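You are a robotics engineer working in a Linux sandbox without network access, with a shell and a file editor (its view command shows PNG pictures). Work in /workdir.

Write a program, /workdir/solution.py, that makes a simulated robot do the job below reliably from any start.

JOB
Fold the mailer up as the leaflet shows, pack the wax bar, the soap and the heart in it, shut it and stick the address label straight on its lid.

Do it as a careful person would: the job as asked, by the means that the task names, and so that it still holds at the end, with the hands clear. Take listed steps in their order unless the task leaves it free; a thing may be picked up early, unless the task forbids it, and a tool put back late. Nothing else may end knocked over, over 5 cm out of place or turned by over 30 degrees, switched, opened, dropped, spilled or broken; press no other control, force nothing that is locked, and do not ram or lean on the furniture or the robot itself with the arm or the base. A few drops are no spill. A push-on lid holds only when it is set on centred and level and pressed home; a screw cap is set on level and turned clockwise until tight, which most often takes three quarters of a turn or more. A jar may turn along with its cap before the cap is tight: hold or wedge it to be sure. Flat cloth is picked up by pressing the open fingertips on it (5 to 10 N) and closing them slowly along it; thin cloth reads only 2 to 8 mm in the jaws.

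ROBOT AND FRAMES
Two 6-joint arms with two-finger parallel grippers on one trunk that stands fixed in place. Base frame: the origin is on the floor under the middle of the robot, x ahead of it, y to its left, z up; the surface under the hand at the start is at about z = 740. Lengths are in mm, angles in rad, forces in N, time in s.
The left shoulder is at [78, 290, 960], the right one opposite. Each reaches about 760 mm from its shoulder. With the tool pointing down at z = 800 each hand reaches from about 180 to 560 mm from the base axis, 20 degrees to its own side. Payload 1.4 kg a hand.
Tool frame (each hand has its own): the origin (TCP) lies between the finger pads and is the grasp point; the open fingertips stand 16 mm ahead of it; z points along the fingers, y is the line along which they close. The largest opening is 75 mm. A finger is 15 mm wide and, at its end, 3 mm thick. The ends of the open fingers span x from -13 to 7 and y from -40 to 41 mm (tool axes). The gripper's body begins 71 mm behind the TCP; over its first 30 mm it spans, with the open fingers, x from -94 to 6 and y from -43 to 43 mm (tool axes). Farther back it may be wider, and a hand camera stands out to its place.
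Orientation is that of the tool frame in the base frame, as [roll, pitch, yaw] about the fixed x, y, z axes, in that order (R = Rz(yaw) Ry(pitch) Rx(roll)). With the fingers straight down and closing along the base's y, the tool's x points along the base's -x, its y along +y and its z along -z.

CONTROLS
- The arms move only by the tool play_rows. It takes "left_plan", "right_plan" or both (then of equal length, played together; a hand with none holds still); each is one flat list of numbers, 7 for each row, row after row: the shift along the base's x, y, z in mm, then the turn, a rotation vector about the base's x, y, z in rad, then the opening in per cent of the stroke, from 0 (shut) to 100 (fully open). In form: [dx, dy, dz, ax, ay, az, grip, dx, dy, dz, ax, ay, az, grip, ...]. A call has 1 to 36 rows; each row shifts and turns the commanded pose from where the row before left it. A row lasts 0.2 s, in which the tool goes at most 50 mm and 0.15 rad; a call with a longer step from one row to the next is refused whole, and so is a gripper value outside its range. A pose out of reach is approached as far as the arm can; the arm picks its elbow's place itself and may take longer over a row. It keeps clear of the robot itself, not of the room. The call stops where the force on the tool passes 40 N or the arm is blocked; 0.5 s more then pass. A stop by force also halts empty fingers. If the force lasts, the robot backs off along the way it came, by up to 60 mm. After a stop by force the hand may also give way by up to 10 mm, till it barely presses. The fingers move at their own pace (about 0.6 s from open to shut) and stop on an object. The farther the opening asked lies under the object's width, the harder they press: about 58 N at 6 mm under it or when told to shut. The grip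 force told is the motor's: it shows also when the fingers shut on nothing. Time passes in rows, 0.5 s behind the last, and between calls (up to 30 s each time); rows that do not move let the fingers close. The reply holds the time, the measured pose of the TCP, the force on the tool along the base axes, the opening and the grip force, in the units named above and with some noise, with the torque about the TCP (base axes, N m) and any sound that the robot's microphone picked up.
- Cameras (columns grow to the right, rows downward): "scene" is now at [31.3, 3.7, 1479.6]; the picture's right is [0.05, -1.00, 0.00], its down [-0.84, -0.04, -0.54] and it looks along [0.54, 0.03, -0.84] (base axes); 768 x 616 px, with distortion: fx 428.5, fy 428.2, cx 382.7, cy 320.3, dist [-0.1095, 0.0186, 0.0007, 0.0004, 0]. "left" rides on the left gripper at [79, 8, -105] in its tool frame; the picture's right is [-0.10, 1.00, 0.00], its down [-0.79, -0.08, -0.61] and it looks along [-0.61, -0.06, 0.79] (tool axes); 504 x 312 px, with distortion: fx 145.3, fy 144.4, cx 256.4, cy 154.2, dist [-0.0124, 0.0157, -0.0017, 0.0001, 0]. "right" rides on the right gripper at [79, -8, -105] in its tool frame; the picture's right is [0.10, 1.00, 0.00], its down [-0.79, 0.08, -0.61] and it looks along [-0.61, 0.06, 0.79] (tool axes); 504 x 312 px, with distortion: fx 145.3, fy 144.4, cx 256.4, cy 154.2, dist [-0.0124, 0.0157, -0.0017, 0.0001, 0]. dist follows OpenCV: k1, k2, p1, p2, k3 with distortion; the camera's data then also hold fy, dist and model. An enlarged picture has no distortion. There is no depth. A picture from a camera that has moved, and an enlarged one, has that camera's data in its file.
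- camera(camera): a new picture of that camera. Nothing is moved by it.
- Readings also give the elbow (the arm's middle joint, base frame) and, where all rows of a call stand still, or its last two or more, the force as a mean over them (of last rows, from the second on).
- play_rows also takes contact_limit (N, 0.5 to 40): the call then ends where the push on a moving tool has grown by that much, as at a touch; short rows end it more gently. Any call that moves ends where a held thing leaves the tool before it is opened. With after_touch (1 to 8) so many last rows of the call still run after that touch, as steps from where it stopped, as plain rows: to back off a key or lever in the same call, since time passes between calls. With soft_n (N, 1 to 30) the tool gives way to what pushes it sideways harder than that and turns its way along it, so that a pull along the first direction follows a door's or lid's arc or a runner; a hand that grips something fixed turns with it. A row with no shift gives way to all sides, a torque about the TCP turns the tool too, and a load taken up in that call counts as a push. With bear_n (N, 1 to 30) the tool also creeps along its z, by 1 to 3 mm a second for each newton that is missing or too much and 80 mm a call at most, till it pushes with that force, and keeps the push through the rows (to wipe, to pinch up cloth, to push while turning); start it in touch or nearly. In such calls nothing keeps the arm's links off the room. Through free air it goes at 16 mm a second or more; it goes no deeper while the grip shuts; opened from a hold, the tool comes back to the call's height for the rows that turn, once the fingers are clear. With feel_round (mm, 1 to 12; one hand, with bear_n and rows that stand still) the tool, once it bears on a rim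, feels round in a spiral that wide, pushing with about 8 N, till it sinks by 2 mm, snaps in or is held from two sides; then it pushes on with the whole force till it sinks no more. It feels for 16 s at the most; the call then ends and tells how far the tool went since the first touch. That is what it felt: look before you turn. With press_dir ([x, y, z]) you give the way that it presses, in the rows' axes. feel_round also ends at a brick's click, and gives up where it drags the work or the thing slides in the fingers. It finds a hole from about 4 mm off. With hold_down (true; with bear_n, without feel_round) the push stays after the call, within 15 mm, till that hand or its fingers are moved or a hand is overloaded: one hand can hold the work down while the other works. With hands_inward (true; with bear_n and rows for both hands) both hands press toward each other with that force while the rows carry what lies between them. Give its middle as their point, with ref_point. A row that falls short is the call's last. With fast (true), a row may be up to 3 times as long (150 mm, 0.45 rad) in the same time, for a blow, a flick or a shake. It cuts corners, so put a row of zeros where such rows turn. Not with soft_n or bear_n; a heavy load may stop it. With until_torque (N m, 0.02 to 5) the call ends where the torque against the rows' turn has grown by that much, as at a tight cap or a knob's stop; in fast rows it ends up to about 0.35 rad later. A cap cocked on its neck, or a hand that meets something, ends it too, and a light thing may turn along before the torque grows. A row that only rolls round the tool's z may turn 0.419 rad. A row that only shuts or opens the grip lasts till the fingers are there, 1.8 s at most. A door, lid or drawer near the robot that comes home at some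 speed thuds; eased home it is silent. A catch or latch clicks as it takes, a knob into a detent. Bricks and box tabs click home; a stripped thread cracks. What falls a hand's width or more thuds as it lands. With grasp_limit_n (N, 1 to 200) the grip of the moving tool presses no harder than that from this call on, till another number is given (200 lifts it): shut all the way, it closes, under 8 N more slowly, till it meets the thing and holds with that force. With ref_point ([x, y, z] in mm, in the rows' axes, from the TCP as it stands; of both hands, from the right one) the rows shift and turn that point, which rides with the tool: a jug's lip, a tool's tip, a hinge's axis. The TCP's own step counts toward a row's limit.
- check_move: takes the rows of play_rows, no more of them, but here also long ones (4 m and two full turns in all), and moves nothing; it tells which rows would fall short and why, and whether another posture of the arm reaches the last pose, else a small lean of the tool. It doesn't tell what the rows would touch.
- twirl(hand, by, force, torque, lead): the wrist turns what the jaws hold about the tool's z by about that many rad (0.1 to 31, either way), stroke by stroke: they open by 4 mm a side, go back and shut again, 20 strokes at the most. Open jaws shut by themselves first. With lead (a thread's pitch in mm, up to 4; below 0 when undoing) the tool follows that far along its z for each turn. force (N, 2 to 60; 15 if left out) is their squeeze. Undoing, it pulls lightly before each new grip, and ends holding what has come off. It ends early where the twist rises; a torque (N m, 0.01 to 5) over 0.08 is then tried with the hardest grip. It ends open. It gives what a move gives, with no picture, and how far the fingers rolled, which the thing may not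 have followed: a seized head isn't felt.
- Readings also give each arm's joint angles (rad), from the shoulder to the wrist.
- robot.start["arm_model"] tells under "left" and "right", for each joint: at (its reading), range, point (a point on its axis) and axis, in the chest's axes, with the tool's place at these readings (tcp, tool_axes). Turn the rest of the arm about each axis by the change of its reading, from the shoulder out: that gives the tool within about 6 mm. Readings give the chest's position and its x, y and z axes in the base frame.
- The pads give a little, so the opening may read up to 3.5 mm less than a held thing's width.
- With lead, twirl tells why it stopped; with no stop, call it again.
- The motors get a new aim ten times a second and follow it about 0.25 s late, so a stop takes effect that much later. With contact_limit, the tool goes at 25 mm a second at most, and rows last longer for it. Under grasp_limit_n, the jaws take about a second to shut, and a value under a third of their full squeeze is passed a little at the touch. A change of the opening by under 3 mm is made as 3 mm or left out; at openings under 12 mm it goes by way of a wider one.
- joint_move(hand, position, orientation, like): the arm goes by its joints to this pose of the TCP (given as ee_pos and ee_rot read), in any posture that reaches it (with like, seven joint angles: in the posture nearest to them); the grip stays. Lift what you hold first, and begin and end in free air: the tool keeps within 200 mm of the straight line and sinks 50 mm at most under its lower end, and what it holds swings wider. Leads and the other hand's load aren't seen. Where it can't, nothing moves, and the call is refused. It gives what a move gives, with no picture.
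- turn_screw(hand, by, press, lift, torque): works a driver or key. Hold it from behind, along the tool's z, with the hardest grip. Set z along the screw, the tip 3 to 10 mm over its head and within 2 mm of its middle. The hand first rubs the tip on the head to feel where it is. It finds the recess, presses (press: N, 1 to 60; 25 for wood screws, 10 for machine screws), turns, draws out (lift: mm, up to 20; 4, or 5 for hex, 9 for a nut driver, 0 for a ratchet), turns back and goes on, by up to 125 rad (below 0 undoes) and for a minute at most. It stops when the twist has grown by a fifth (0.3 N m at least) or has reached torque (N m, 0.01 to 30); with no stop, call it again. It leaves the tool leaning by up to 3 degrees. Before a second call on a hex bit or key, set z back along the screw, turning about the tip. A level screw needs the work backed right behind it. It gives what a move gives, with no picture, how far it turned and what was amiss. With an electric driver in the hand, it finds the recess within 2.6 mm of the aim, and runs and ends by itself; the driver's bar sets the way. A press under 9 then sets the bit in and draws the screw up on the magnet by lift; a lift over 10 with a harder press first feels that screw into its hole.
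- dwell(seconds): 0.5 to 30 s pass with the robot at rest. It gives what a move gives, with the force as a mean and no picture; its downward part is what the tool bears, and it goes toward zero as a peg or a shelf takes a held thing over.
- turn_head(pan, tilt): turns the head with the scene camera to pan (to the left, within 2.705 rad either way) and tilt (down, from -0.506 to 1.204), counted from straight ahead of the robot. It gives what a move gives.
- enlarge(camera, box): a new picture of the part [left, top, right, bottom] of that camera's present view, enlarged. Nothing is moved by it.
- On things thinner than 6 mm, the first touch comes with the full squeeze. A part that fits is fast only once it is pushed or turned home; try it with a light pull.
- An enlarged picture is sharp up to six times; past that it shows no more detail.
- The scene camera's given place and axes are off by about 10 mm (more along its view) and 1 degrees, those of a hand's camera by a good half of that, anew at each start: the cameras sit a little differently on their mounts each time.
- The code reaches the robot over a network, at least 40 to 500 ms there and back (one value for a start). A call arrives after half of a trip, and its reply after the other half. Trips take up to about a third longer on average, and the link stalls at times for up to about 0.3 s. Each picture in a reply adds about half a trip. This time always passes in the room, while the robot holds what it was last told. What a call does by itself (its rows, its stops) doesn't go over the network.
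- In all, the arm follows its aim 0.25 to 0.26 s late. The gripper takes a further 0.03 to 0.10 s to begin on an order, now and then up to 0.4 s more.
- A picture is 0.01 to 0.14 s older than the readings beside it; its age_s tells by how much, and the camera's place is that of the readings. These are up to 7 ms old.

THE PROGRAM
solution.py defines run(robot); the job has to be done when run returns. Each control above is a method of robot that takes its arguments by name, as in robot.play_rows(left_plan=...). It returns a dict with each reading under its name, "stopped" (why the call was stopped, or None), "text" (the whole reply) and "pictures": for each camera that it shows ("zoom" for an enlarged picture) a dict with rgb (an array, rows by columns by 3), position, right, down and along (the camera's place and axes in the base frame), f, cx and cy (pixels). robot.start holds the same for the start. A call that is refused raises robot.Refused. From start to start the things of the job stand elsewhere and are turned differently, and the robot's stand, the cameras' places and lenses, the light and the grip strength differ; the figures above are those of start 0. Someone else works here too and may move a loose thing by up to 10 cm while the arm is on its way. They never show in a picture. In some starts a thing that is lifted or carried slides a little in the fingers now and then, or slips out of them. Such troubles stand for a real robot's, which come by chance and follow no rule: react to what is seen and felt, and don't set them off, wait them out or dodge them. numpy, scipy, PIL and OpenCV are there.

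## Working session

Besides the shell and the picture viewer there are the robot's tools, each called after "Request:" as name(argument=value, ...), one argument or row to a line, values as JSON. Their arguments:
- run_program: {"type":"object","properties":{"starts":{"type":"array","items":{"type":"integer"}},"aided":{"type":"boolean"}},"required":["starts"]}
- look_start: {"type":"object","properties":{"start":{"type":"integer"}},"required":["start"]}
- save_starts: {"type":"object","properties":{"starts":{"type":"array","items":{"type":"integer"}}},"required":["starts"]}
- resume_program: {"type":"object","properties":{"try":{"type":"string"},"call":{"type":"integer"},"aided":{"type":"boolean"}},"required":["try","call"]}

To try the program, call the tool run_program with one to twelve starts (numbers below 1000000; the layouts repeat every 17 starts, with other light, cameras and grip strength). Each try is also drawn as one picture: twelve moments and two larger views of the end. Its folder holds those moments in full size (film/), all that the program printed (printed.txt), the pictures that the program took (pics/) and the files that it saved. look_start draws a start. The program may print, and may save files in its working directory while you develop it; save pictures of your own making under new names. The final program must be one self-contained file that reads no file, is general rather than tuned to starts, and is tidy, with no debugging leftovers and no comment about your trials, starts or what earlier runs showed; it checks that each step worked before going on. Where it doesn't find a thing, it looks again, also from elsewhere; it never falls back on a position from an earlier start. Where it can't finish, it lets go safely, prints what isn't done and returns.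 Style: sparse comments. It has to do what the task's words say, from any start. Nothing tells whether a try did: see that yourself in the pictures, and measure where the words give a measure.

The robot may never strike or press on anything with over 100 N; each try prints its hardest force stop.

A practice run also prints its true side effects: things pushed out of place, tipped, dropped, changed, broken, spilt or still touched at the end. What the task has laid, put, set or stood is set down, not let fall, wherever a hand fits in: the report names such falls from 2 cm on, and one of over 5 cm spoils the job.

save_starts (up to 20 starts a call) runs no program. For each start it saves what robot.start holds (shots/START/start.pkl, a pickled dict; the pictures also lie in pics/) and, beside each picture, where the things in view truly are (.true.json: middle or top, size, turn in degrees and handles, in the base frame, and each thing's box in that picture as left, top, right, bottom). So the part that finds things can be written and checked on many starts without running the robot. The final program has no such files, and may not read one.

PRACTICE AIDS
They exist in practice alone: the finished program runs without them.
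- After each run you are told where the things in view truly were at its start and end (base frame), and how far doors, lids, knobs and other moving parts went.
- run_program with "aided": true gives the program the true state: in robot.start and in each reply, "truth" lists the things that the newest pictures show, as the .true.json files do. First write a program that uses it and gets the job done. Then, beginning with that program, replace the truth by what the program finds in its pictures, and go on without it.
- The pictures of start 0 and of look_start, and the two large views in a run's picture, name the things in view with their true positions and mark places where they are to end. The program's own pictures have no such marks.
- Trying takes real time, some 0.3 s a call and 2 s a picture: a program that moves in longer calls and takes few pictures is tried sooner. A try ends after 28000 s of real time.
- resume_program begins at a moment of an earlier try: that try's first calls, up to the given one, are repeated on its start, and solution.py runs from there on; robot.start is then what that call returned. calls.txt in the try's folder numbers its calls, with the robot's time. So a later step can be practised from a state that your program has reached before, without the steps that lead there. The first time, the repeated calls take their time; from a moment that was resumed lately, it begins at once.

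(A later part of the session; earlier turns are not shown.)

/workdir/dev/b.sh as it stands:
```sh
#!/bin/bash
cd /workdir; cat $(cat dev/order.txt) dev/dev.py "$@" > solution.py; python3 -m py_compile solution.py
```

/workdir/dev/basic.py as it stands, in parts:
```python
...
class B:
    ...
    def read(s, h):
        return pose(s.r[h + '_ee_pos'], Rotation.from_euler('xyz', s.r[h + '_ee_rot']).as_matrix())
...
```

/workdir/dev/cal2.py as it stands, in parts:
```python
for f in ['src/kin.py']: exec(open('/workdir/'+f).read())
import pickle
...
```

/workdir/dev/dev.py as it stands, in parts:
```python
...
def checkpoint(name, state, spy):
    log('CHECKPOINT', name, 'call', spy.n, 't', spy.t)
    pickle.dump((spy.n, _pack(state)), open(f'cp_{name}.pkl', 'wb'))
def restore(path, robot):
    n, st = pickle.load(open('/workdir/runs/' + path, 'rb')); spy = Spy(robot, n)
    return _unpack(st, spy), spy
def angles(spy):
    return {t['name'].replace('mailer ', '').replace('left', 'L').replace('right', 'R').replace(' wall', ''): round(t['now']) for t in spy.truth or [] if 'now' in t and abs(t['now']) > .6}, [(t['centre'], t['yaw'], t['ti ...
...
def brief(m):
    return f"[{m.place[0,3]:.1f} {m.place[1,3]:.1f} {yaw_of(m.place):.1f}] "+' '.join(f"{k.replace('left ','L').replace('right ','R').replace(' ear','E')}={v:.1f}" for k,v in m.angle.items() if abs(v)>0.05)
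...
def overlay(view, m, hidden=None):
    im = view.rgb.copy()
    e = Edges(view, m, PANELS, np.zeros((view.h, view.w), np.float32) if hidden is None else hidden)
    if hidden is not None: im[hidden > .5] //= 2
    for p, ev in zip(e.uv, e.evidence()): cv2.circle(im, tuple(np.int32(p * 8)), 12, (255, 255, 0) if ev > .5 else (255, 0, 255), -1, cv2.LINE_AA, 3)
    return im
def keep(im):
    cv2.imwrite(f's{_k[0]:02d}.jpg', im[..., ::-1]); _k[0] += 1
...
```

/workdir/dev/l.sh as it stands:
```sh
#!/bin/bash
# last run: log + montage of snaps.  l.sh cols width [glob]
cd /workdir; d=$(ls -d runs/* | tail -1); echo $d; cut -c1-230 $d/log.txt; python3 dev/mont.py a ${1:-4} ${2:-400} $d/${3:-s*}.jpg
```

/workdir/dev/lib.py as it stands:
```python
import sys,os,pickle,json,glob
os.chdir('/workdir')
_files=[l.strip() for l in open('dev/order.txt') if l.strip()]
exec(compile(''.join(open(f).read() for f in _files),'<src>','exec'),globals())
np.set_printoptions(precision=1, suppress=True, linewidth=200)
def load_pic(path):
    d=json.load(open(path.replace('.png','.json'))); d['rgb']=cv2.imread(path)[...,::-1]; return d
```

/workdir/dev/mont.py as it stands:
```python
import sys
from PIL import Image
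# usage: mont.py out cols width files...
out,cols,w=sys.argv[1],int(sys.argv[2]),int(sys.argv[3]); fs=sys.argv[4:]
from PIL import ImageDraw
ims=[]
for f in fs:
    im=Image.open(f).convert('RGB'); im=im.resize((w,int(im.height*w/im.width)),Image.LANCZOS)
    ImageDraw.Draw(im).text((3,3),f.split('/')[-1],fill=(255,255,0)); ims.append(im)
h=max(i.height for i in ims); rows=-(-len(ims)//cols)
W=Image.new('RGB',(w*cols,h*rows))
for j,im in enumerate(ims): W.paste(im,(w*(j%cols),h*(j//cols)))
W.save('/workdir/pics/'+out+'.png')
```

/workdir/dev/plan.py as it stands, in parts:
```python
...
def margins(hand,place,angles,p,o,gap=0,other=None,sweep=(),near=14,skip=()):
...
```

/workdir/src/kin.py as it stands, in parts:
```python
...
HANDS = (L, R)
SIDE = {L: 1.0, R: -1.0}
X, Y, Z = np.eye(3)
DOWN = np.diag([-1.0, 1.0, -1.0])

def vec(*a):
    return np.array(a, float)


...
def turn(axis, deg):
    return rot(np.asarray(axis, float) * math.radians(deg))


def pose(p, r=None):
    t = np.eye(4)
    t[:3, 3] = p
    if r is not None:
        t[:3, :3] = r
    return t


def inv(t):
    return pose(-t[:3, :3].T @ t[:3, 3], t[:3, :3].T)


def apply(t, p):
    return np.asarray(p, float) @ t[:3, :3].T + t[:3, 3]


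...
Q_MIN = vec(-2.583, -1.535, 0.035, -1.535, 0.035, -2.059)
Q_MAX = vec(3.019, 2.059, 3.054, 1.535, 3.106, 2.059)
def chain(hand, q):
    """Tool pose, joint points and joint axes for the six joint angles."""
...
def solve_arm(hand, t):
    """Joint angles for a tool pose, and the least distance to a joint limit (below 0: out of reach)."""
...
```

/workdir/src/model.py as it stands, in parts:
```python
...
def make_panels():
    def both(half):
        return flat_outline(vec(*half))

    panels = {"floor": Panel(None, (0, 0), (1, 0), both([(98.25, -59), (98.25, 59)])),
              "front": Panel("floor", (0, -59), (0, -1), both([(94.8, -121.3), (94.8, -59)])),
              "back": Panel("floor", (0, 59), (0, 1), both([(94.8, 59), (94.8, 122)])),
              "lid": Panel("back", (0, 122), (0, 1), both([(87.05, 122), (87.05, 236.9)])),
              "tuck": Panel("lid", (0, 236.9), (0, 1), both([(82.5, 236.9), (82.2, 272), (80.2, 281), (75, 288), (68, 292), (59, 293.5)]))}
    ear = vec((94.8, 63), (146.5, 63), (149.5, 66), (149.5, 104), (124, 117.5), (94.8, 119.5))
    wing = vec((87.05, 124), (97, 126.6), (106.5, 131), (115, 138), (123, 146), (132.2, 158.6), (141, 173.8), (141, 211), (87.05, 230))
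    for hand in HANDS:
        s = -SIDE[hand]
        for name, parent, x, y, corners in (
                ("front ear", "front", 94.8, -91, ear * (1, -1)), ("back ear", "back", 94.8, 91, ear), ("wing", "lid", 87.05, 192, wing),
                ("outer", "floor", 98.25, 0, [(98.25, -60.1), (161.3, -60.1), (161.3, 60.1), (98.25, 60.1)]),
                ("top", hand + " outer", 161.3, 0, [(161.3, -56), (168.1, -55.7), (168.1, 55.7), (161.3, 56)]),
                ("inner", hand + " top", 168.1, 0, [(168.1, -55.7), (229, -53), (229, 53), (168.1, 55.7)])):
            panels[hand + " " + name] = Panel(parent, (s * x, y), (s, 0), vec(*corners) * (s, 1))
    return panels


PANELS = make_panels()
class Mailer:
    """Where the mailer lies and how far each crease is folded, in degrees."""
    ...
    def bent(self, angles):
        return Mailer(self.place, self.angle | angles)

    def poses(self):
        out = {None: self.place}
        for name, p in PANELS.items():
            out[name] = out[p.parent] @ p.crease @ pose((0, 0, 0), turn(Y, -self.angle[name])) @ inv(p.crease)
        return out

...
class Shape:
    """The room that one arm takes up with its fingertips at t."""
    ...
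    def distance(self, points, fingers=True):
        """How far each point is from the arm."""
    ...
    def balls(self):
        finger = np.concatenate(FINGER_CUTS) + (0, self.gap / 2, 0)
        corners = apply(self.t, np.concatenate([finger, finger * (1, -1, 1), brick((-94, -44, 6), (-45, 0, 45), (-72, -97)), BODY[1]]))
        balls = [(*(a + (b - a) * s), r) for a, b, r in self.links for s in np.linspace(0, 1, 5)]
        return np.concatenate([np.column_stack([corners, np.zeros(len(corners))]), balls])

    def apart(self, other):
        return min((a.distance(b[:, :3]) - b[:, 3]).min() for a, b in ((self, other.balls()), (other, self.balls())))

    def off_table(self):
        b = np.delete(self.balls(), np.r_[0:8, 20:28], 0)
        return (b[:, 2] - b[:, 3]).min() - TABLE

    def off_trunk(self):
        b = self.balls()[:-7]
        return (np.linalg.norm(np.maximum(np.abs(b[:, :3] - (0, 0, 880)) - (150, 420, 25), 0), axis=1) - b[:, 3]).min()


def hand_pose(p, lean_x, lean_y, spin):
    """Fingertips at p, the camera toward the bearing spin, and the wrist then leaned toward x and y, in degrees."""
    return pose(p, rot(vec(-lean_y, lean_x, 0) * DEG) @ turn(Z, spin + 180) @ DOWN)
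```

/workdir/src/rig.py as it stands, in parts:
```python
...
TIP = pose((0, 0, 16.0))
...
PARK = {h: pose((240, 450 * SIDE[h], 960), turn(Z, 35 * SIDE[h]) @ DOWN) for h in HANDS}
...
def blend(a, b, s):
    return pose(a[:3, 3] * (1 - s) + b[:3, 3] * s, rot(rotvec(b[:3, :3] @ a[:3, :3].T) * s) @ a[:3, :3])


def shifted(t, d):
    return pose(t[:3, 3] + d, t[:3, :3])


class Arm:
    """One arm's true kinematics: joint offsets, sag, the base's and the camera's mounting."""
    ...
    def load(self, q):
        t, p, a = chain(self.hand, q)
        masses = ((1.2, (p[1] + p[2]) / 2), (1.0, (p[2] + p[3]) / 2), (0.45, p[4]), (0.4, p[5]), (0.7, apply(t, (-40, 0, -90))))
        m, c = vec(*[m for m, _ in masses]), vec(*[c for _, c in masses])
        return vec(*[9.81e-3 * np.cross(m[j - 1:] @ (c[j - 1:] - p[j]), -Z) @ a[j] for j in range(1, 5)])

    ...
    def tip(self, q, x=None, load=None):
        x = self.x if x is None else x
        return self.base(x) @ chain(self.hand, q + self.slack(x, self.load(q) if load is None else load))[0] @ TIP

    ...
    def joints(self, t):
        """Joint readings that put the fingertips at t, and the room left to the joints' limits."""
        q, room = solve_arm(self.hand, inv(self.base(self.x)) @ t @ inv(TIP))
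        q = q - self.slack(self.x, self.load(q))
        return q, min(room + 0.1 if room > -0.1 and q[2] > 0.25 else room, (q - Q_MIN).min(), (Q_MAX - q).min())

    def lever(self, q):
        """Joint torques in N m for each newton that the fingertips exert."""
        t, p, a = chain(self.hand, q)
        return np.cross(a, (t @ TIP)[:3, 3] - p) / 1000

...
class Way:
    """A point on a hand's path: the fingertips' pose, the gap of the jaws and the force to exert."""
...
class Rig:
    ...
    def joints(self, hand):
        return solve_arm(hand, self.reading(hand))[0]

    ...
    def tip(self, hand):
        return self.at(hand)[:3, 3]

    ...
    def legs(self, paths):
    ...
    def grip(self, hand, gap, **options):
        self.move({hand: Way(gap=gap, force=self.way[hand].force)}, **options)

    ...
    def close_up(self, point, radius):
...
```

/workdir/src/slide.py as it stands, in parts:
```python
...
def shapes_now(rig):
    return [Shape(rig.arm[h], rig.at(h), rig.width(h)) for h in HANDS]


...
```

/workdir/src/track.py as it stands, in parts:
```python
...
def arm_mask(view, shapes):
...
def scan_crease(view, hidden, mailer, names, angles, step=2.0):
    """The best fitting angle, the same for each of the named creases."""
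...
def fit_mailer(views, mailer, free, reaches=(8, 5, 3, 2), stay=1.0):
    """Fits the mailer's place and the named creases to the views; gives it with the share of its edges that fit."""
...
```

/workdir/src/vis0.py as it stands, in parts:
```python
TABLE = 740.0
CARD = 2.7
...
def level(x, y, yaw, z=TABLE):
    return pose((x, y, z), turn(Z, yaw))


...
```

```bash
cd /workdir; cat > dev/t6.py <<'E'
exec(open('/workdir/dev/lib.py').read())
import re
o=pickle.load(open('/workdir/runs/037_start4/probe.pkl','rb'))
rows=[]
for t0,tx in o:
    m=re.search(r"short: row 3 \(row 3: the arm would meet the robot's body; short by ([\d.]+) mm and ([\d.]+)",tx)
    if not m: continue
    t=shifted(t0,(-300+float(m[1]),0,0))@TIP
    q,_=solve_arm(L,t@inv(TIP)); _,p,_=chain(L,q)
    pts={'tip':t[:3,3],'cam':apply(t,(79,8,-121)),'heel':apply(t,(-94,0,-72)),'motor':apply(t,(-44,0,-110)),'j5':p[4],'j4':p[3]}
    k=min(pts,key=lambda k:pts[k][0]-{'tip':0,'cam':20,'heel':20,'motor':33,'j5':43,'j4':43}[k])
    rows.append((k,pts[k]))
for k in ('tip','cam','heel','motor','j5','j4'):
    a=np.array([p for n,p in rows if n==k]).reshape(-1,3)
    a=a[np.argsort(a[:,2])]
    print(k,len(a),' '.join('(%d,%d,%d)'%tuple(p) for p in a[::max(1,len(a)//32)]))
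E
python3 dev/t6.py
```

```text
tip 0 
cam 61 (173,73,734) (158,-53,747) (185,275,767) (193,337,782) (195,55,786) (182,396,794) (196,284,795) (194,189,809) (191,-4,811) (193,-11,812) (185,19,812) (188,327,818) (190,278,833) (183,88,839) (184,309,841) (194,206,842) (182,136,847) (178,47,848) (194,157,849) (192,122,849) (181,368,849) (183,59,853) (177,376,854) (170,74,857) (171,321,860) (84,27,865) (112,-41,866) (173,155,866) (107,20,871) (120,111,874) (107,183,880) (87,79,881) (30,408,886) (111,213,895) (134,302,898) (63,1,901) (87,-40,903) (119,347,905) (136,285,907) (114,353,912) (64,-34,912) (102,398,919) (120,40,920) (168,301,920) (198,243,924) (164,364,925) (107,398,925) (98,-4,927) (84,-69,929) (151,275,931) (114,123,940) (141,258,942) (149,138,942) (113,436,946) (112,210,955) (95,110,963) (110,423,970) (92,367,978) (117,151,994) (92,186,1013) (72,369,1018)
heel 3 (198,55,800) (157,494,828) (179,20,857)
motor 0 
j5 11 (198,15,833) (193,-52,860) (190,-76,862) (212,384,867) (178,503,884) (179,164,894) (198,408,918) (194,-111,923) (171,16,961) (26,161,965) (25,19,988)
j4 55 (210,128,848) (201,390,878) (201,242,884) (199,33,892) (183,196,898) (198,21,898) (170,449,903) (160,202,914) (153,265,916) (194,-78,918) (195,138,924) (144,134,926) (190,-31,931) (173,371,932) (175,238,936) (179,362,941) (152,82,943) (145,197,945) (187,-110,946) (200,320,961) (207,290,963) (170,179,966) (174,187,970) (176,332,976) (179,367,981) (142,119,982) (194,317,984) (146,140,988) (182,173,988) (191,233,992) (148,427,995) (196,45,999) (182,185,1003) (159,157,1009) (101,159,1022) (146,107,1024) (171,208,1026) (186,143,1039) (103,2,1040) (198,176,1041) (145,279,1053) (103,122,1057) (105,324,1060) (111,118,1061) (169,-2,1062) (147,219,1070) (19,53,1073) (76,264,1073) (134,307,1076) (121,364,1076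) (68,89,1078) (70,296,1078) (164,-60,1095) (118,300,1105) (157,360,1133)
```

```bash
cd /workdir; sed -i 's/(0, 0, 880)) - (150, 420, 25), 0)/(0, 0, 800)) - (165, 500, 50), 0)/' src/model.py
cat > src/bench.py <<'E'


def backed(t, back, up=0.0):
    return shifted(t @ pose((0, 0, -back)), up * Z)


def about(crease, angle):
    return crease @ pose((0, 0, 0), turn(Y, -angle)) @ inv(crease)


class Bench:
    """The mailer as last seen, and the hands' ways told in its coordinates. With side -1, left and right are swapped."""

    def __init__(self, rig, mailer, edge):
        self.rig, self.mailer, self.edge = rig, mailer, edge
        self.side = 1

    def way(self, p, lean, force=(0, 0, 0), gap=0.0, off=(0, 0, 0)):
        s, place = self.side, self.mailer.place
        t = hand_pose(vec(s, 1, 1) * p, s * lean[0], lean[1], 90 + s * (lean[2] - 90))
        return Way(place @ t @ pose(-vec(1, s, 1) * off), gap, place[:3, :3] @ (vec(s, 1, 1) * force))

    def name(self, part):
        return part if part in PANELS else (R if self.side > 0 else L) + " " + part

    def on(self, part, p, angles=None):
        """The point p of the flat blank, and the part's inward normal, with the creases at these angles."""
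        flip = vec(self.side, 1, 1)
        t = Mailer(np.eye(4), self.mailer.angle | {self.name(n): a for n, a in (angles or {}).items()}).poses()[self.name(part)]
        return flip * apply(t, flip * p), flip * t[:3, 2]

    def push(self, part, angles, p, lean, force=0.0, **more):
        """The fingertips at the point p of a part as it stands at these angles, pushing it on."""
        point, normal = self.on(part, p, angles)
        return self.way(point, lean, force * normal, **more)

    def press(self, hand, p, lean, force):
        """Holds the mailer down at p with the shut fingers."""
        down = self.way(p, lean)
        self.rig.travel({hand: [Way(backed(down.t, 40, 120), 0), backed(down.t, 30, 60)]})
        self.rig.move({hand: backed(down.t, 10, 10)})
        self.rig.move({hand: [down, self.way(p, lean, (0, 0, -force))]}, 8)

    def leave(self, hand, back=40, up=100, gap=None):
        rig = self.rig
        here = rig.at(hand)
        rig.way[hand] = Way(here, rig.way[hand].gap, rig.force(hand))
        rig.move({hand: [here, Way(gap=gap), backed(here, 12), backed(here, back), backed(here, back, up)]}, 25)

    def park(self, *hands):
        self.rig.travel({h: Way(PARK[h], 0) for h in hands or HANDS})

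    def look(self, *creases, radius=260):
        """Finds the mailer's place and the angles of the given creases, each within its range, anew."""
        rig = self.rig
        view = rig.close_up(apply(self.mailer.place, (0, 30, 60)), radius)
        hidden = arm_mask(view, shapes_now(rig))
        mailer = fit_mailer([(view, hidden)], self.mailer, [], (14, 8))[0]
        for name, low, high in creases:
            mailer = scan_crease(view, hidden, mailer, [self.name(name)], (low, high), 3.0)
        self.mailer, share = fit_mailer([(view, hidden)], mailer, [self.name(c[0]) for c in creases])
        log('look', brief(self.mailer), *angles(rig.robot)); keep(overlay(view, self.mailer, hidden))
        return self.mailer.angle

    def carry(self, hand, place, tilt=np.eye(4)):
        """Slides the mailer, held in the hand, to another place and tilts it there. Gives the hand's pose without the tilt."""
        rig, start = self.rig, self.mailer.place
        held = inv(start) @ rig.way[hand].t
        rig.move({hand: [blend(start, place, s) @ held for s in np.linspace(0, 1, 5)] + [place @ tilt @ held]}, 12)
        self.mailer = Mailer(place, self.mailer.angle)
        return place @ held
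E
cat > src/fold.py <<'E'


GRIP = 15


def raise_front(b):
    rig, a = b.rig, b.mailer.angle
    grab = b.push("tuck", {}, (-30, 275, CARD / 2), (-25, 90 - a["back"] - a["lid"] - a["tuck"], 180), gap=50)
    rig.travel({L: Way(backed(grab.t, 50), 50)})
    rig.move({L: grab}, 15)
    rig.grip(L, 0, grasp_limit_n=GRIP)
    level_again = b.carry(L, level(435, 50, -28), about(PANELS["back"].crease, -24))
    low = (0, -54, 180)
    rig.travel({R: [b.way((55, -170, 90), low), b.way((55, -150, 14), low)]})
    rig.move({R: [b.way((55, -135, 7), low), b.way((55, -100, 5), low)]}, 12)
    rig.move({L: level_again}, 10)
    b.leave(L, 50, 10, gap=40)
    b.press(L, (-45, 6, 2), (-30, 0, 180), 22); S(b, 'held')
    keys = ((20, 0, -56), (45, 0, -58), (68, 5, -54), (90, 10, -48), (115, 18, -42), (130, 22, -36))

    def at(angle, lean_x, lean_y, force=0):
        return b.push("front", {"front": angle}, (55, -105, -1.5), (lean_x, lean_y, 180), force)

    rig.move({R: [at(*k, 4) for k in keys] + [at(138, 22, -33, 12)]}, 9)
    rig.robot.dwell(seconds=4); S(b, 'over')
    rig.move({R: [at(*k) for k in keys[:1:-1]] + [b.way((55, -150, 80), (0, -45, 180))]}, 14)
    b.leave(L)
    b.park()
    b.look(("front", 40, 100), ("back", 55, 95))
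E
echo src/fold.py >> dev/order.txt
cat > dev/dry.py <<'E'
exec(open('/workdir/dev/lib.py').read())
def log(*a): print(*a)
def S(b,tag,*a,**k): print('--',tag)
REST={'front':79,'back':78,'front ear':98,'back ear':98,'wing':90,'tuck':80,'lid':0}
class FakeRobot:
    def __getattr__(s,k): return lambda **kw: {'text':'','stopped':None}
class Dry(Rig):
    quiet=True
    def __init__(s):
        s.robot=FakeRobot(); s.arm={h:Arm(h) for h in HANDS}; s.way={h:Way(PARK[h],0) for h in HANDS}; s.ang={}; s.sounds=''; s.rel=None
    def at(s,h): return s.way[h].t
    def width(s,h): return s.way[h].gap
    def force(s,h): return s.way[h].force
    def heard(s,r): pass
    def settle(s,*a,**k): pass
    def check(s,ways,ang,moving):
        m=s.b.mailer.bent(ang); poses=m.poses(); out={}
        sh={h:Shape(s.arm[h],w.t,w.gap) for h,w in ways.items()}; cmd={}
        for h,w in ways.items():
            q,_=s.arm[h].joints(w.t); cmd[h]=Shape(s.arm[h],s.arm[h].tip(q+s.arm[h].lever(q)@w.force/s.GAIN),w.gap) if w.force.any() else sh[h]
        for h,w in ways.items():
            k=h[0].upper()
            if not s.carrying:
              for n in PANELS:
                d=apply(poses[n],PANELS[n].dots); r=np.min([np.linalg.norm(d-apply(w.t,(0,j*w.gap/2,0)),axis=1) for j in (1,-1)],0); ok=(r>14)&(r<330)
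                if ok.any(): out[k+':'+n]=(sh[h].distance(d[ok])-1.35-np.minimum(8,0.1*r[ok]-1)).min()
            if h in moving:
                bl=sh[h].balls()[:-7]
                out[k+' room']=min(sh[h].room,cmd[h].room+.08)*100-12; out[k+' table']=sh[h].off_table()-8; out[k+' trunk']=cmd[h].off_trunk()-12
                out[k+' feeder']=(np.maximum(bl[:,1]+270,bl[:,2]-820)-bl[:,3]).min()-8; out[k+' leaflet']=(680+0.2*(bl[:,2]-740)-bl[:,0]-bl[:,3]).min()-10
        out['apart']=min(sh[L].apart(sh[R]),cmd[L].apart(cmd[R]))-15
        return out
    carrying=False
    def move(s,paths,step=30,joint=False,**kw):
        paths={h:p if isinstance(p,list) else [p] for h,p in paths.items() if p is not None}
        for i,(here,there) in enumerate(s.legs(paths)):
            a0=s.ang; a1=dict(a0)
            for p in paths.values(): a1|=getattr(p[min(i,len(p)-1)],'angles',{})
            worst={}
            for u in ((.25,.5,.75,1) if joint else (.5,1)):
                ways=dict(s.way)
                for h,w in there.items():
                    t=blend(here[h].t,w.t,u)
                    if joint: qa,qb=(s.arm[h].joints(x.t)[0] for x in (here[h],w)); t=s.arm[h].tip(qa+(qb-qa)*u)
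                    ways[h]=Way(t,w.gap,w.force)
                for k,v in s.check(ways,{n:a0.get(n,s.b.mailer.angle[n])*(1-u)+a*u for n,a in a1.items()},there).items(): worst[k]=min(worst.get(k,99),v)
            s.ang=a1; s.way|=there
            bad=sorted((v,k) for k,v in worst.items() if v<0)
            if bad or not s.quiet:
                print(' '.join(f"{h[0].upper()}{np.round(apply(inv(s.b.mailer.place),w.t[:3,3])).astype(int)} q{np.round(np.degrees(s.arm[h].joints(w.t)[0])).astype(int)}" for h,w in there.items()),'J' if joint else '',', '.join(f'{k} {v:.0f}' for v,k in bad[:5]))
        return True
    def travel(s,paths): return s.move(paths,joint=True)
class DryBench(Bench):
    def push(s,part,angles,*a,**k):
        w=super().push(part,angles,*a,**k); w.angles={s.name(n):v for n,v in angles.items()}; return w
    def look(s,*cr,**k):
        s.mailer=s.mailer.bent({s.name(c[0]):REST[c[0].replace('left ','').replace('right ','')] for c in cr}); s.rig.ang={}; return s.mailer.angle
    def carry(s,*a,**k):
        s.rig.carrying=True; r=super().carry(*a,**k); s.rig.carrying=False; return r
def bench(place,angles,edge=200,quiet=True):
    r=Dry(); r.quiet=quiet; r.b=DryBench(r,Mailer(place,angles),edge); return r.b
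E
cat > dev/d1.py <<'E'
exec(open('/workdir/dev/dry.py').read())
b=bench(level(390,-10,0),{'back':78}); raise_front(b)
E
time python3 dev/d1.py
```

```text
L[-30 104 213] q[ 32   1 108  42  93  32]  L:tuck -3
R[  55 -150   14] q[  7  41 133 -33  48  50] J R feeder -10
R[  55 -135    7] q[  9  44 131 -35  50  52]  R feeder -17
R[  55 -100    5] q[ 14  47 125 -35  53  57]  R feeder -11
L[-30 104 213] q[ 14  21  84  53  72 -11]  L:tuck -3
L[-30 104 213] q[ 14  21  84  53  72 -11]  L:tuck -3
-- held
R[  55 -103   14] q[ 13  45 127 -37  51  57]  R:front -4, R feeder -2
R[ 55 -94  32] q[ 14  43 127 -38  50  59]  R:front -5
R[ 55 -42  44] q[18 52 90 16 48 54]  L:front -6, L:left front ear -1
R[ 55 -32  38] q[19 58 75 32 49 52]  L:front -4
R[ 55 -27  34] q[20 61 70 37 51 52]  apart -13, L:front -4
-- over
R[ 55 -32  38] q[19 58 75 32 49 52]  L:front -4
R[ 55 -42  44] q[18 52 90 16 48 54]  L:front -6
R[ 55 -62  47] q[ 17  44 107  -4  50  57]  L:front -3, L:left front ear -1
L[-360  262  220] q[-39   1 104  75  90  -4] R[  63 -533  220] q[-39   1 104  75  90  -4] J L:tuck -10
real	0m2.670s
user	0m2.074s
sys	0m0.230s
```

```bash
cd /workdir; python3 - <<'E'
import re
s=open('src/bench.py').read()
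s=s.replace('''    def press(self, hand, p, lean, force):
        """Holds the mailer down at p with the shut fingers."""
        down = self.way(p, lean)
        self.rig.travel({hand: [Way(backed(down.t, 40, 120), 0), backed(down.t, 30, 60)]})
        self.rig.move({hand: backed(down.t, 10, 10)})
''','''    def go(self, hand, way):
        """Takes the hand through free air to the way, round the mailer, the other arm and what stands about."""
        rig, arm = self.rig, self.rig.arm[hand]
        other = Shape(rig.arm[OTHER[hand]], rig.at(OTHER[hand]), rig.width(OTHER[hand]))
        dots, gap = self.mailer.dots()[::2], max(way.gap, rig.way[hand].gap)
        dots = dots[dots[:, 2] > TABLE + 8] if (dots[:, 2] > TABLE + 8).any() else dots[:1]

        def room(q):
            shape = Shape(arm, arm.tip(q), gap)
            balls = shape.balls()
            low = balls[:, 2] - balls[:, 3] - TABLE
            stands = np.minimum(np.maximum(balls[:, 1] - balls[:, 3] + 260, low - 80), 690 - balls[:, 0] - balls[:, 3])
            return vec(shape.distance(dots).min(), shape.apart(other) - 10, shape.off_trunk(), low.min() - 15, stands.min())

        start, end = (np.clip(arm.joints(t)[0], Q_MIN + 0.02, Q_MAX - 0.02) for t in (rig.way[hand].t, way.t))
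        near = [np.minimum(room(q), 22) - 2 for q in (start, end)]
        dice, best = np.random.RandomState(0), (-1e9, None)
        for i in range(80):
            bend = dice.randn(2, 6) * 0.35 + dice.randn(6) * 0.5 + (0, -0.9, -0.6, 0.9, 0, 0)
            vias = start + (end - start) * np.sort(dice.rand(2, 1), 0) + bend * min(i * 0.03, 0.6)
            path = [start, *np.clip(vias, Q_MIN + 0.1, Q_MAX - 0.1), end] if i else [start, end]
            worst = 0.0
            for q in (a + (b - a) * s for a, b in zip(path, path[1:]) for s in np.linspace(1, 0, int(np.abs(b - a).max() * 10) + 2)[:-1]):
                wanted = np.minimum(np.minimum(*[n + 25 * np.abs(q - e).max() for n, e in zip(near, (start, end))]), 20)
                worst = min(worst, (room(q) - wanted).min())
                if worst <= best[0]:
                    break
            best = max(best, (worst, path), key=lambda b: b[0])
            if worst == 0:
                break
        if i: log('go', hand, i, best[0])
        rig.travel({hand: [Way(arm.tip(q), way.gap) for q in best[1][1:-1]] + [way]})

    def press(self, hand, p, lean, force):
        """Holds the mailer down at p with the shut fingers."""
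        down = self.way(p, lean)
        self.go(hand, Way(backed(down.t, 20, 60), 0))
        self.rig.move({hand: backed(down.t, 6, 10)})
''')
s=s.replace('''        self.rig.travel({h: Way(PARK[h], 0) for h in hands or HANDS})''','''        for hand in hands or HANDS:
            self.go(hand, Way(PARK[hand], 0))''')
s=s.replace("def leave(self, hand, back=40, up=100, gap=None):","def leave(self, hand, back=20, up=60, gap=None):")
open('src/bench.py','w').write(s)
s=open('src/kin.py').read()
s=s.replace('SIDE = {L: 1.0, R: -1.0}\n','SIDE = {L: 1.0, R: -1.0}\nOTHER = {L: R, R: L}\n')
open('src/kin.py','w').write(s)
s=open('src/fold.py').read()
s=s.replace("rig.travel({L: Way(backed(grab.t, 50), 50)})","b.go(L, Way(backed(grab.t, 50), 50))")
s=s.replace("level(435, 50, -28)","level(435, 65, -31)")
s=s.replace("rig.travel({R: [b.way((55, -170, 90), low), b.way((55, -150, 14), low)]})","b.go(R, b.way((55, -140, 40), low))")
s=s.replace("b.press(L, (-45, 6, 2), (-30, 0, 180), 22)","b.press(L, (-52, 12, 2), (-28, 2, 180), 22)")
s=s.replace("(115, 18, -42), (130, 22, -36))","(115, 20, -42), (130, 25, -36))").replace("at(138, 22, -33, 12)","at(138, 25, -33, 10)").replace("(55, -105, -1.5)","(60, -105, -1.5)")
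open('src/fold.py','w').write(s)
E
time python3 dev/d1.py
```

```text
L[-30 104 213] q[ 32   1 108  42  93  32]  L:tuck -3
go right 7 0.0
R[  55 -135    7] q[ 13  44 134 -42  54  59]  R feeder -9
L[-30 104 213] q[ 11  22  82  55  70 -16]  L:tuck -3
L[-30 104 213] q[ 11  22  82  55  70 -16]  L:tuck -3
go left 7 0.0
-- held
R[  60 -103   14] q[ 16  45 129 -42  55  62]  R:front -4
R[ 60 -94  32] q[ 16  43 129 -43  55  64]  R:front -5
R[ 60 -42  44] q[19 52 90 13 48 59]  L:front -3, L:left front ear -2
R[ 60 -32  38] q[20 60 75 31 48 57]  apart -9, L:front -0
R[ 60 -27  34] q[21 62 69 36 50 56]  apart -10, L:front -1
-- over
R[ 60 -32  38] q[20 60 75 31 48 57]  apart -6, L:front -1
R[ 60 -42  44] q[19 52 90 13 48 59]  L:front -3, L:left front ear -2, apart -2
go left 14 0.0
real	0m3.118s
user	0m3.241s
sys	0m0.056s
```

```bash
cd /workdir; sed -i 's/b.press(L, (-52, 12, 2), (-28, 2, 180), 22)/b.press(L, (-56, 13, 2), (-30, 3, 180), 22)/; s/(130, 25, -36))/(130, 26, -40))/; s/at(138, 25, -33, 10)/at(138, 26, -38, 10)/' src/fold.py; python3 dev/d1.py | tail -9
cat >> dev/dev.py <<'E'
def recentre(b):
    rig=b.rig; d=np.append(np.mean([a.x[6:8] for a in rig.arm.values()],0),0)
    for h,a in rig.arm.items(): a.x[6:9]-=d; rig.way[h]=Way(shifted(rig.way[h].t,-d),rig.way[h].gap,rig.way[h].force)
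    rig.scene.pose=shifted(rig.scene.pose,-d); rig.scene_fix=inv(rig.scene.given)@rig.scene.pose; b.mailer.place=shifted(b.mailer.place,-d)
E
cat > dev/e15.py <<'E'
def run(robot):
    (rig,m,edge),robot=restore('035_start4/cp_B2.pkl',robot)
    b=Bench(rig,m.bent({'back':78}),edge); recentre(b)
    b.leave(R); b.park()
    b.look(('back',40,100),('lid',-10,20),('tuck',-10,20))
    raise_front(b)
    checkpoint('F',[b],robot)
E
dev/b.sh dev/e15.py
```

```text
-- over
R[ 60 -32  38] q[19 59 79 24 45 58]  apart -2, L:back -0, L:left back ear -0
R[ 60 -42  44] q[19 52 90 13 48 59]  L:front -2, L:left front ear -2, L:back -0, L:left back ear -0
R[ 60 -62  47] q[ 19  43 110  -9  53  62]  L:back -0, L:left back ear -0
R[ 60 -79  43] q[ 17  42 121 -27  53  63]  L:back -0, L:left back ear -0
R[  55 -150   80] q[ 13  22 132 -10  59  54]  L:back -0, L:left back ear -0
L[-56  13   2] q[ 29  29 129  -8  86  -1]  L:back -0, L:left back ear -0
L[-56  13   2] q[ 29  29 129  -8  86  -1]  L:back -0, L:left back ear -0
go left 14 0.0
```

Request:
resume_program(
  try="runs/035_start4",
  call=81,
  aided=true,
)

```text
start 4: the program ran to its end; ended at 213 s after 24 calls; force stops 0; side effects: none; picture: runs/038_start4/film.png
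truly, at the start (base frame, mm): mailer middle [386.0, -65.0, 741.0], turned -15.0 degrees; wax bar middle [228.0, 450.0, 748.0], turned -87.0 degrees; mailer inside top [387.0, -61.0, 743.0], turned -15.0 degrees; soap middle [506.0, 306.0, 748.0], turned 0.0 degrees; heart middle [272.0, 283.0, 748.0], turned 176.0 degrees; address label middle [385.0, -379.0, 815.0], turned -63.0 degrees; mailer front wall middle [364.0, -153.0, 741.0], turned to 0.0 degrees (shut 90.0, open 0.0); mailer left lid wing middle [325.0, 137.0, 741.0], turned to 0.0 degrees (shut 90.0, open 0.0); mailer left front ear middle [247.0, -121.0, 741.0], turned to -0.0 degrees (shut 90.0, open 0.0); mailer left outer wall middle [261.0, -33.0, 741.0], turned to -0.0 degrees (shut 90.0, open 0.0); mailer tuck flap middle [453.0, 191.0, 741.0], turned to -0.0 degrees (shut 90.0, open 0.0); mailer left wall top middle [227.0, -24.0, 741.0], turned to 0.0 degrees (shut 90.0, open 0.0); mailer lid middle [431.0, 109.0, 741.0], turned to -0.0 degrees (shut 90.0, open 0.0); mailer back wall middle [409.0, 23.0, 741.0], turned to -0.0 degrees (shut 90.0, open 0.0); mailer left inner wall middle [194.0, -15.0, 741.0], turned to 0.0 degrees (shut 90.0, open 0.0); mailer left back ear middle [291.0, 52.0, 741.0], turned to 0.0 degrees (shut 90.0, open 0.0)
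truly, at the end (base frame, mm): mailer middle [451.0, 83.0, 742.0], turned -21.0 degrees; wax bar middle [228.0, 450.0, 748.0], turned -87.0 degrees; mailer inside top [453.0, 87.0, 743.0], turned -21.0 degrees; soap middle [506.0, 306.0, 748.0], turned 0.0 degrees; heart middle [272.0, 283.0, 748.0], turned 176.0 degrees; address label middle [385.0, -379.0, 815.0], turned -63.0 degrees; label feeder middle [422.0, -361.0, 777.0], turned -63.0 degrees; mailer left lid wing middle [381.0, 208.0, 858.0], turned to 0.0 degrees (shut 90.0, open 0.0); mailer left back ear middle [362.0, 190.0, 770.0], turned to -1.0 degrees (shut 90.0, open 0.0); mailer tuck flap middle [492.0, 190.0, 940.0], turned to 0.7 degrees (shut 90.0, open 0.0); mailer left inner wall middle [265.0, 154.0, 743.0], turned to 0.0 degrees (shut 90.0, open 0.0); mailer lid middle [484.0, 169.0, 857.0], turned to 0.7 degrees (shut 90.0, open 0.0); mailer left wall top middle [297.0, 142.0, 742.0], turned to 0.0 degrees (shut 90.0, open 0.0); mailer left outer wall middle [330.0, 130.0, 742.0], turned to 0.7 degrees (shut 90.0, open 0.0); mailer back wall middle [476.0, 146.0, 772.0], turned to 73.8 degrees (shut 90.0, open 0.0)
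truly, parts that move: mailer front wall turns from 90 (shut) to 0 (open) degrees: 0 at the start, 0 to 67.7 on the way, 36.8 at the end; mailer left lid wing turns from 90 (shut) to 0 (open) degrees: 0 at the start, 0 to 0 on the way, 0 at the end; mailer left front ear turns from 90 (shut) to 0 (open) degrees: -0 at the start, -0 to 0.5 on the way, 0.5 at the end; mailer left outer wall turns from 90 (shut) to 0 (open) degrees: -0 at the start, -0 to 1 on the way, 0.7 at the end; mailer tuck flap turns from 90 (shut) to 0 (open) degrees: -0 at the start, -0.1 to 1.3 on the way, 0.7 at the end; mailer left wall top turns from 90 (shut) to 0 (open) degrees: 0 at the start, 0 to 0 on the way, 0 at the end; mailer lid turns from 90 (shut) to 0 (open) degrees: -0 at the start, -0.6 to 1.1 on the way, 0.7 at the end; mailer back wall turns from 90 (shut) to 0 (open) degrees: -0 at the start, -0 to 78.3 on the way, 73.8 at the end
```

```bash
cd /workdir; dev/l.sh 4 400
```

```text
runs/038_start4
look [373.1 -32.8 -1.3] back=78.5 lid=-0.4 tuck=-0.4 {} [([385.0, -32.0, 741.0], -1.0, 0)]
go right 7 0.0
go left 7 0.0
96 held L[-67.7  14.1  -0.7] e[-11.7   1.1  -2.7] f[  1.9  -0.6 -25.1] g0.0 R[ 56.  -99.5   1.2] e[ 1.   0.5 -3.8] f[ 0.1 -1.8  2.7] g0.0
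97   snap 1  {'front': 22, 'L outer': 1, 'L back ear': -1, 'back': 74, 'R outer': 2, 'lid': 1} [([445.0, 68.0, 741.0], -30.0, 0)]
99 over L[-66.   19.6  -0.4] e[-10.    6.6  -2.4] f[  1.6  -1.4 -24.6] g0.0 R[ 66.1 -33.1   5.1] e[  6.1  -6.4 -29.2] f[-0.5  4.5 -1.7] g0.0
100   snap 2  {'front': 68, 'L back ear': -1, 'back': 74, 'R outer': 2, 'R top': 7} [([458.0, 83.0, 741.0], -20.0, 0)]
go left 14 0.0
look [439.3 59.2 -28.3] front=76.0 back=66.6 lid=-0.4 tuck=-0.4 {'L back ear': -1, 'tuck flap': 1, 'lid': 1, 'L outer': 1, 'back': 74} [([451.0, 83.0, 742.0], -21.0, 0)]
CHECKPOINT F call 105 t 212.2
```

View /workdir/pics/a.png

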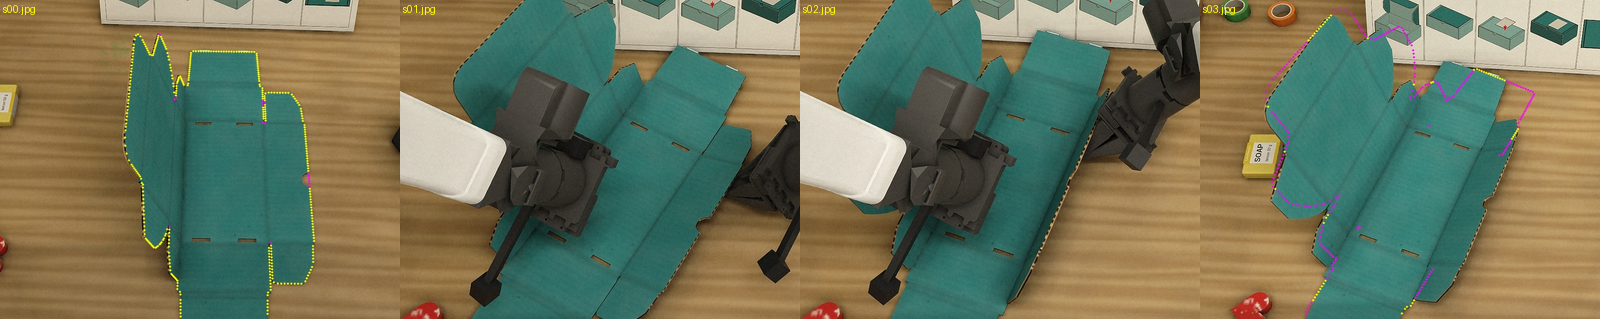

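```bash
cd /workdir
python3 - <<'E'
s=open('/workdir/src/fold.py').read()
i=s.index('    level_again =')
s=s[:i]+'''    level_again = b.carry(L, level(425, 45, -25), about(PANELS["back"].crease, -24))
    low = (0, -54, 180)
    b.go(R, b.way((-35, -140, 40), low))
    rig.move({R: [b.way((-35, -135, 7), low), b.way((-35, -102, 5), low)]}, 12)
    rig.move({L: level_again}, 10)
    b.leave(L, 50, 10, gap=40)
    b.press(L, (-30, 13, 2), (-22, 3, 180), 22, 16); S(b, 'held')

    def at(angle, force=0):
        return b.push("front", {"front": angle}, (-35, -107, -1.5), (0, -58 + 0.06 * angle, 180), force)

    rig.move({R: [at(20, 4), at(45, 4)]}, 8); S(b, 45)
    rig.move({R: [at(68, 3), at(90, 3)]}, 8); S(b, 90)
    rig.move({R: [at(115, 3), at(130, 3), at(138, 10)]}, 8)
    rig.robot.dwell(seconds=4); S(b, 'over')
    rig.move({R: [at(a) for a in (130, 110, 90, 65)] + [b.way((-35, -140, 75), (0, -45, 180))]}, 14)
    b.leave(L)
    b.park()
    b.look(("front", 40, 100), ("back", 55, 95))
'''
open('/workdir/src/fold.py','w').write(s)
s=open('/workdir/src/bench.py').read()
s=s.replace("def press(self, hand, p, lean, force):","def press(self, hand, p, lean, force, gap=0.0):").replace("down = self.way(p, lean)\n","down = self.way(p, lean, gap=gap)\n").replace("Way(backed(down.t, 20, 60), 0)","Way(backed(down.t, 20, 60), gap)").replace("self.way(p, lean, (0, 0, -force))]","Way(force=-force * Z)]")
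open('/workdir/src/bench.py','w').write(s)
E
python3 dev/d1.py
```

```text
L[-30 104 213] q[ 32   1 108  42  93  32]  L:tuck -3
go right 6 0.0
L[-30 104 213] q[15 17 90 50 74 -7]  L:tuck -3
L[-30 104 213] q[15 17 90 50 74 -7]  L:tuck -3
go left 7 0.0
-- held
R[ -35 -105   15] q[ 22  42 144 -55  55  63]  R:front -3
R[-35 -95  33] q[ 24  37 143 -47  57  64]  R:front -4
-- 45
-- 90
R[-35 -30  40] q[ 32  37 128 -31  65  67]  apart -5, L:front -0
R[-35 -25  36] q[ 32  38 126 -30  65  67]  apart -4
-- over
R[-35 -30  40] q[ 32  37 128 -31  65  67]  apart -6, L:front -0
go left 14 0.0
```

Request:
resume_program(
  try="runs/035_start4",
  call=81,
  aided=true,
)

```text
start 4: the program ran to its end; ended at 213 s after 24 calls; force stops 0; side effects: none; picture: runs/039_start4/film.png
truly, at the start (base frame, mm): mailer middle [386.0, -65.0, 741.0], turned -15.0 degrees; wax bar middle [228.0, 450.0, 748.0], turned -87.0 degrees; mailer inside top [387.0, -61.0, 743.0], turned -15.0 degrees; soap middle [506.0, 306.0, 748.0], turned 0.0 degrees; heart middle [272.0, 283.0, 748.0], turned 176.0 degrees; address label middle [385.0, -379.0, 815.0], turned -63.0 degrees; mailer front wall middle [364.0, -153.0, 741.0], turned to 0.0 degrees (shut 90.0, open 0.0); mailer left lid wing middle [325.0, 137.0, 741.0], turned to 0.0 degrees (shut 90.0, open 0.0); mailer left front ear middle [247.0, -121.0, 741.0], turned to -0.0 degrees (shut 90.0, open 0.0); mailer left outer wall middle [261.0, -33.0, 741.0], turned to -0.0 degrees (shut 90.0, open 0.0); mailer tuck flap middle [453.0, 191.0, 741.0], turned to -0.0 degrees (shut 90.0, open 0.0); mailer left wall top middle [227.0, -24.0, 741.0], turned to 0.0 degrees (shut 90.0, open 0.0); mailer lid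 middle [431.0, 109.0, 741.0], turned to -0.0 degrees (shut 90.0, open 0.0); mailer back wall middle [409.0, 23.0, 741.0], turned to -0.0 degrees (shut 90.0, open 0.0); mailer left inner wall middle [194.0, -15.0, 741.0], turned to 0.0 degrees (shut 90.0, open 0.0); mailer left back ear middle [291.0, 52.0, 741.0], turned to 0.0 degrees (shut 90.0, open 0.0)
truly, at the end (base frame, mm): mailer middle [455.0, 83.0, 741.0], turned -21.0 degrees; wax bar middle [228.0, 450.0, 748.0], turned -87.0 degrees; mailer inside top [457.0, 87.0, 743.0], turned -21.0 degrees; soap middle [506.0, 306.0, 748.0], turned 0.0 degrees; heart middle [272.0, 283.0, 748.0], turned 176.0 degrees; address label middle [385.0, -379.0, 815.0], turned -63.0 degrees; label feeder middle [422.0, -361.0, 777.0], turned -63.0 degrees; mailer left lid wing middle [384.0, 209.0, 858.0], turned to 0.0 degrees (shut 90.0, open 0.0); mailer left back ear middle [366.0, 189.0, 770.0], turned to -1.0 degrees (shut 90.0, open 0.0); mailer tuck flap middle [496.0, 191.0, 939.0], turned to 0.9 degrees (shut 90.0, open 0.0); mailer left inner wall middle [269.0, 153.0, 742.0], turned to 0.0 degrees (shut 90.0, open 0.0); mailer lid middle [488.0, 170.0, 857.0], turned to 0.6 degrees (shut 90.0, open 0.0); mailer left wall top middle [301.0, 141.0, 742.0], turned to 0.0 degrees (shut 90.0, open 0.0); mailer left outer wall middle [334.0, 129.0, 742.0], turned to 0.3 degrees (shut 90.0, open 0.0); mailer back wall middle [479.0, 147.0, 772.0], turned to 73.7 degrees (shut 90.0, open 0.0)
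truly, parts that move: mailer front wall turns from 90 (shut) to 0 (open) degrees: 0 at the start, 0 to 67.7 on the way, 36.8 at the end; mailer left lid wing turns from 90 (shut) to 0 (open) degrees: 0 at the start, 0 to 0 on the way, 0 at the end; mailer left front ear turns from 90 (shut) to 0 (open) degrees: -0 at the start, -0 to 0.3 on the way, 0.3 at the end; mailer left outer wall turns from 90 (shut) to 0 (open) degrees: -0 at the start, -0 to 1 on the way, 0.3 at the end; mailer tuck flap turns from 90 (shut) to 0 (open) degrees: -0 at the start, -0.1 to 0.9 on the way, 0.9 at the end; mailer left wall top turns from 90 (shut) to 0 (open) degrees: 0 at the start, 0 to 0 on the way, 0 at the end; mailer lid turns from 90 (shut) to 0 (open) degrees: -0 at the start, -0.6 to 0.7 on the way, 0.6 at the end; mailer back wall turns from 90 (shut) to 0 (open) degrees: -0 at the start, -0 to 78.3 on the way, 73.7 at the end
```

```bash
cd /workdir; dev/b.sh dev/e15.py
```

```text
(no output)
```

Request:
resume_program(
  try="runs/035_start4",
  call=81,
  aided=true,
)

```text
start 4: the program ran to its end; ended at 213 s after 28 calls; force stops 0; side effects: none; picture: runs/040_start4/film.png
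truly, at the start (base frame, mm): mailer middle [386.0, -65.0, 741.0], turned -15.0 degrees; wax bar middle [228.0, 450.0, 748.0], turned -87.0 degrees; mailer inside top [387.0, -61.0, 743.0], turned -15.0 degrees; soap middle [506.0, 306.0, 748.0], turned 0.0 degrees; heart middle [272.0, 283.0, 748.0], turned 176.0 degrees; address label middle [385.0, -379.0, 815.0], turned -63.0 degrees; mailer front wall middle [364.0, -153.0, 741.0], turned to 0.0 degrees (shut 90.0, open 0.0); mailer left lid wing middle [325.0, 137.0, 741.0], turned to 0.0 degrees (shut 90.0, open 0.0); mailer left front ear middle [247.0, -121.0, 741.0], turned to -0.0 degrees (shut 90.0, open 0.0); mailer left outer wall middle [261.0, -33.0, 741.0], turned to -0.0 degrees (shut 90.0, open 0.0); mailer tuck flap middle [453.0, 191.0, 741.0], turned to -0.0 degrees (shut 90.0, open 0.0); mailer left wall top middle [227.0, -24.0, 741.0], turned to 0.0 degrees (shut 90.0, open 0.0); mailer lid middle [431.0, 109.0, 741.0], turned to -0.0 degrees (shut 90.0, open 0.0); mailer back wall middle [409.0, 23.0, 741.0], turned to -0.0 degrees (shut 90.0, open 0.0); mailer left inner wall middle [194.0, -15.0, 741.0], turned to 0.0 degrees (shut 90.0, open 0.0); mailer left back ear middle [291.0, 52.0, 741.0], turned to 0.0 degrees (shut 90.0, open 0.0)
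truly, at the end (base frame, mm): mailer middle [435.0, 55.0, 741.0], turned -26.0 degrees; wax bar middle [228.0, 450.0, 748.0], turned -87.0 degrees; mailer inside top [437.0, 59.0, 743.0], turned -26.0 degrees; soap middle [506.0, 306.0, 748.0], turned 0.0 degrees; heart middle [272.0, 283.0, 748.0], turned 176.0 degrees; address label middle [385.0, -379.0, 815.0], turned -63.0 degrees; label feeder middle [422.0, -361.0, 777.0], turned -63.0 degrees; mailer left lid wing middle [375.0, 185.0, 858.0], turned to 0.0 degrees (shut 90.0, open 0.0); mailer left back ear middle [355.0, 168.0, 770.0], turned to -1.0 degrees (shut 90.0, open 0.0); mailer tuck flap middle [484.0, 156.0, 940.0], turned to 0.5 degrees (shut 90.0, open 0.0); mailer left inner wall middle [256.0, 141.0, 742.0], turned to 0.0 degrees (shut 90.0, open 0.0); mailer left wall top middle [287.0, 127.0, 742.0], turned to 0.0 degrees (shut 90.0, open 0.0); mailer lid middle [475.0, 137.0, 858.0], turned to 0.4 degrees (shut 90.0, open 0.0); mailer left outer wall middle [318.0, 111.0, 742.0], turned to 0.3 degrees (shut 90.0, open 0.0); mailer back wall middle [465.0, 116.0, 772.0], turned to 74.6 degrees (shut 90.0, open 0.0)
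truly, parts that move: mailer front wall turns from 90 (shut) to 0 (open) degrees: 0 at the start, 0 to 65 on the way, 35.4 at the end; mailer left lid wing turns from 90 (shut) to 0 (open) degrees: 0 at the start, 0 to 0 on the way, 0 at the end; mailer left front ear turns from 90 (shut) to 0 (open) degrees: -0 at the start, -0 to 0.3 on the way, 0.2 at the end; mailer left outer wall turns from 90 (shut) to 0 (open) degrees: -0 at the start, -0 to 0.8 on the way, 0.3 at the end; mailer tuck flap turns from 90 (shut) to 0 (open) degrees: -0 at the start, -0.1 to 0.8 on the way, 0.5 at the end; mailer left wall top turns from 90 (shut) to 0 (open) degrees: 0 at the start, 0 to 0 on the way, 0 at the end; mailer lid turns from 90 (shut) to 0 (open) degrees: -0 at the start, -0.6 to 0.4 on the way, 0.4 at the end; mailer back wall turns from 90 (shut) to 0 (open) degrees: -0 at the start, -0 to 86.9 on the way, 74.6 at the end
```

```bash
cd /workdir; dev/l.sh 3 400
```

```text
runs/040_start4
look [373.1 -32.8 -1.3] back=78.5 lid=-0.4 tuck=-0.4 {} [([385.0, -32.0, 741.0], -1.0, 0)]
go right 6 0.0
go left 7 0.0
96 held L[-40.1  14.3   0.4] e[-10.1   1.3  -1.6] f[  0.8  -0.4 -23.6] g16.5 R[ -34.2 -103.     0.8] e[ 0.8 -1.  -4.2] f[ 0.2 -1.2  3. ] g0.0
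97   snap 1  {'front': 17, 'back': 75, 'L outer': 1, 'L back ear': -1} [([434.0, 52.0, 741.0], -25.0, 0)]
98 45 L[-40.2  14.    0.4] e[-10.2   1.   -1.6] f[  0.8  -0.4 -23.6] g16.5 R[-34.3 -92.8  30.6] e[ 0.7  2.2 -2.7] f[-0.  -1.6  5.3] g0.0
99   snap 2  {'front': 42, 'back': 75, 'L outer': 1, 'L back ear': -1} [([434.0, 52.0, 741.0], -25.0, 0)]
100 90 L[-40.2  14.1   0.3] e[-10.2   1.1  -1.7] f[  0.8  -0.4 -23.5] g16.5 R[-36.9 -78.6  29.5] e[ -1.9 -16.7 -19.9] f[-0.5  6.1  1.7] g0.0
101   snap 3  {'front': 53, 'back': 75, 'L outer': 1, 'L back ear': -1} [([434.0, 52.0, 741.0], -25.0, 0)]
103 over L[-40.8  16.9   0.1] e[-10.8   3.9  -1.9] f[  0.8  -0.8 -23.7] g16.6 R[-41.9 -53.9   0.9] e[ -6.9 -28.7 -34.7] f[-0.5  7.3 -3.2] g0.0
104   snap 4  {'front': 65, 'back': 75, 'L back ear': -1} [([435.0, 55.0, 741.0], -26.0, 0)]
go left 14 0.0
look [424.9 53.8 -26.2] front=76.0 back=75.8 lid=-0.4 tuck=-0.4 {'L back ear': -1, 'back': 75} [([435.0, 55.0, 741.0], -26.0, 0)]
CHECKPOINT F call 109 t 212.3
```

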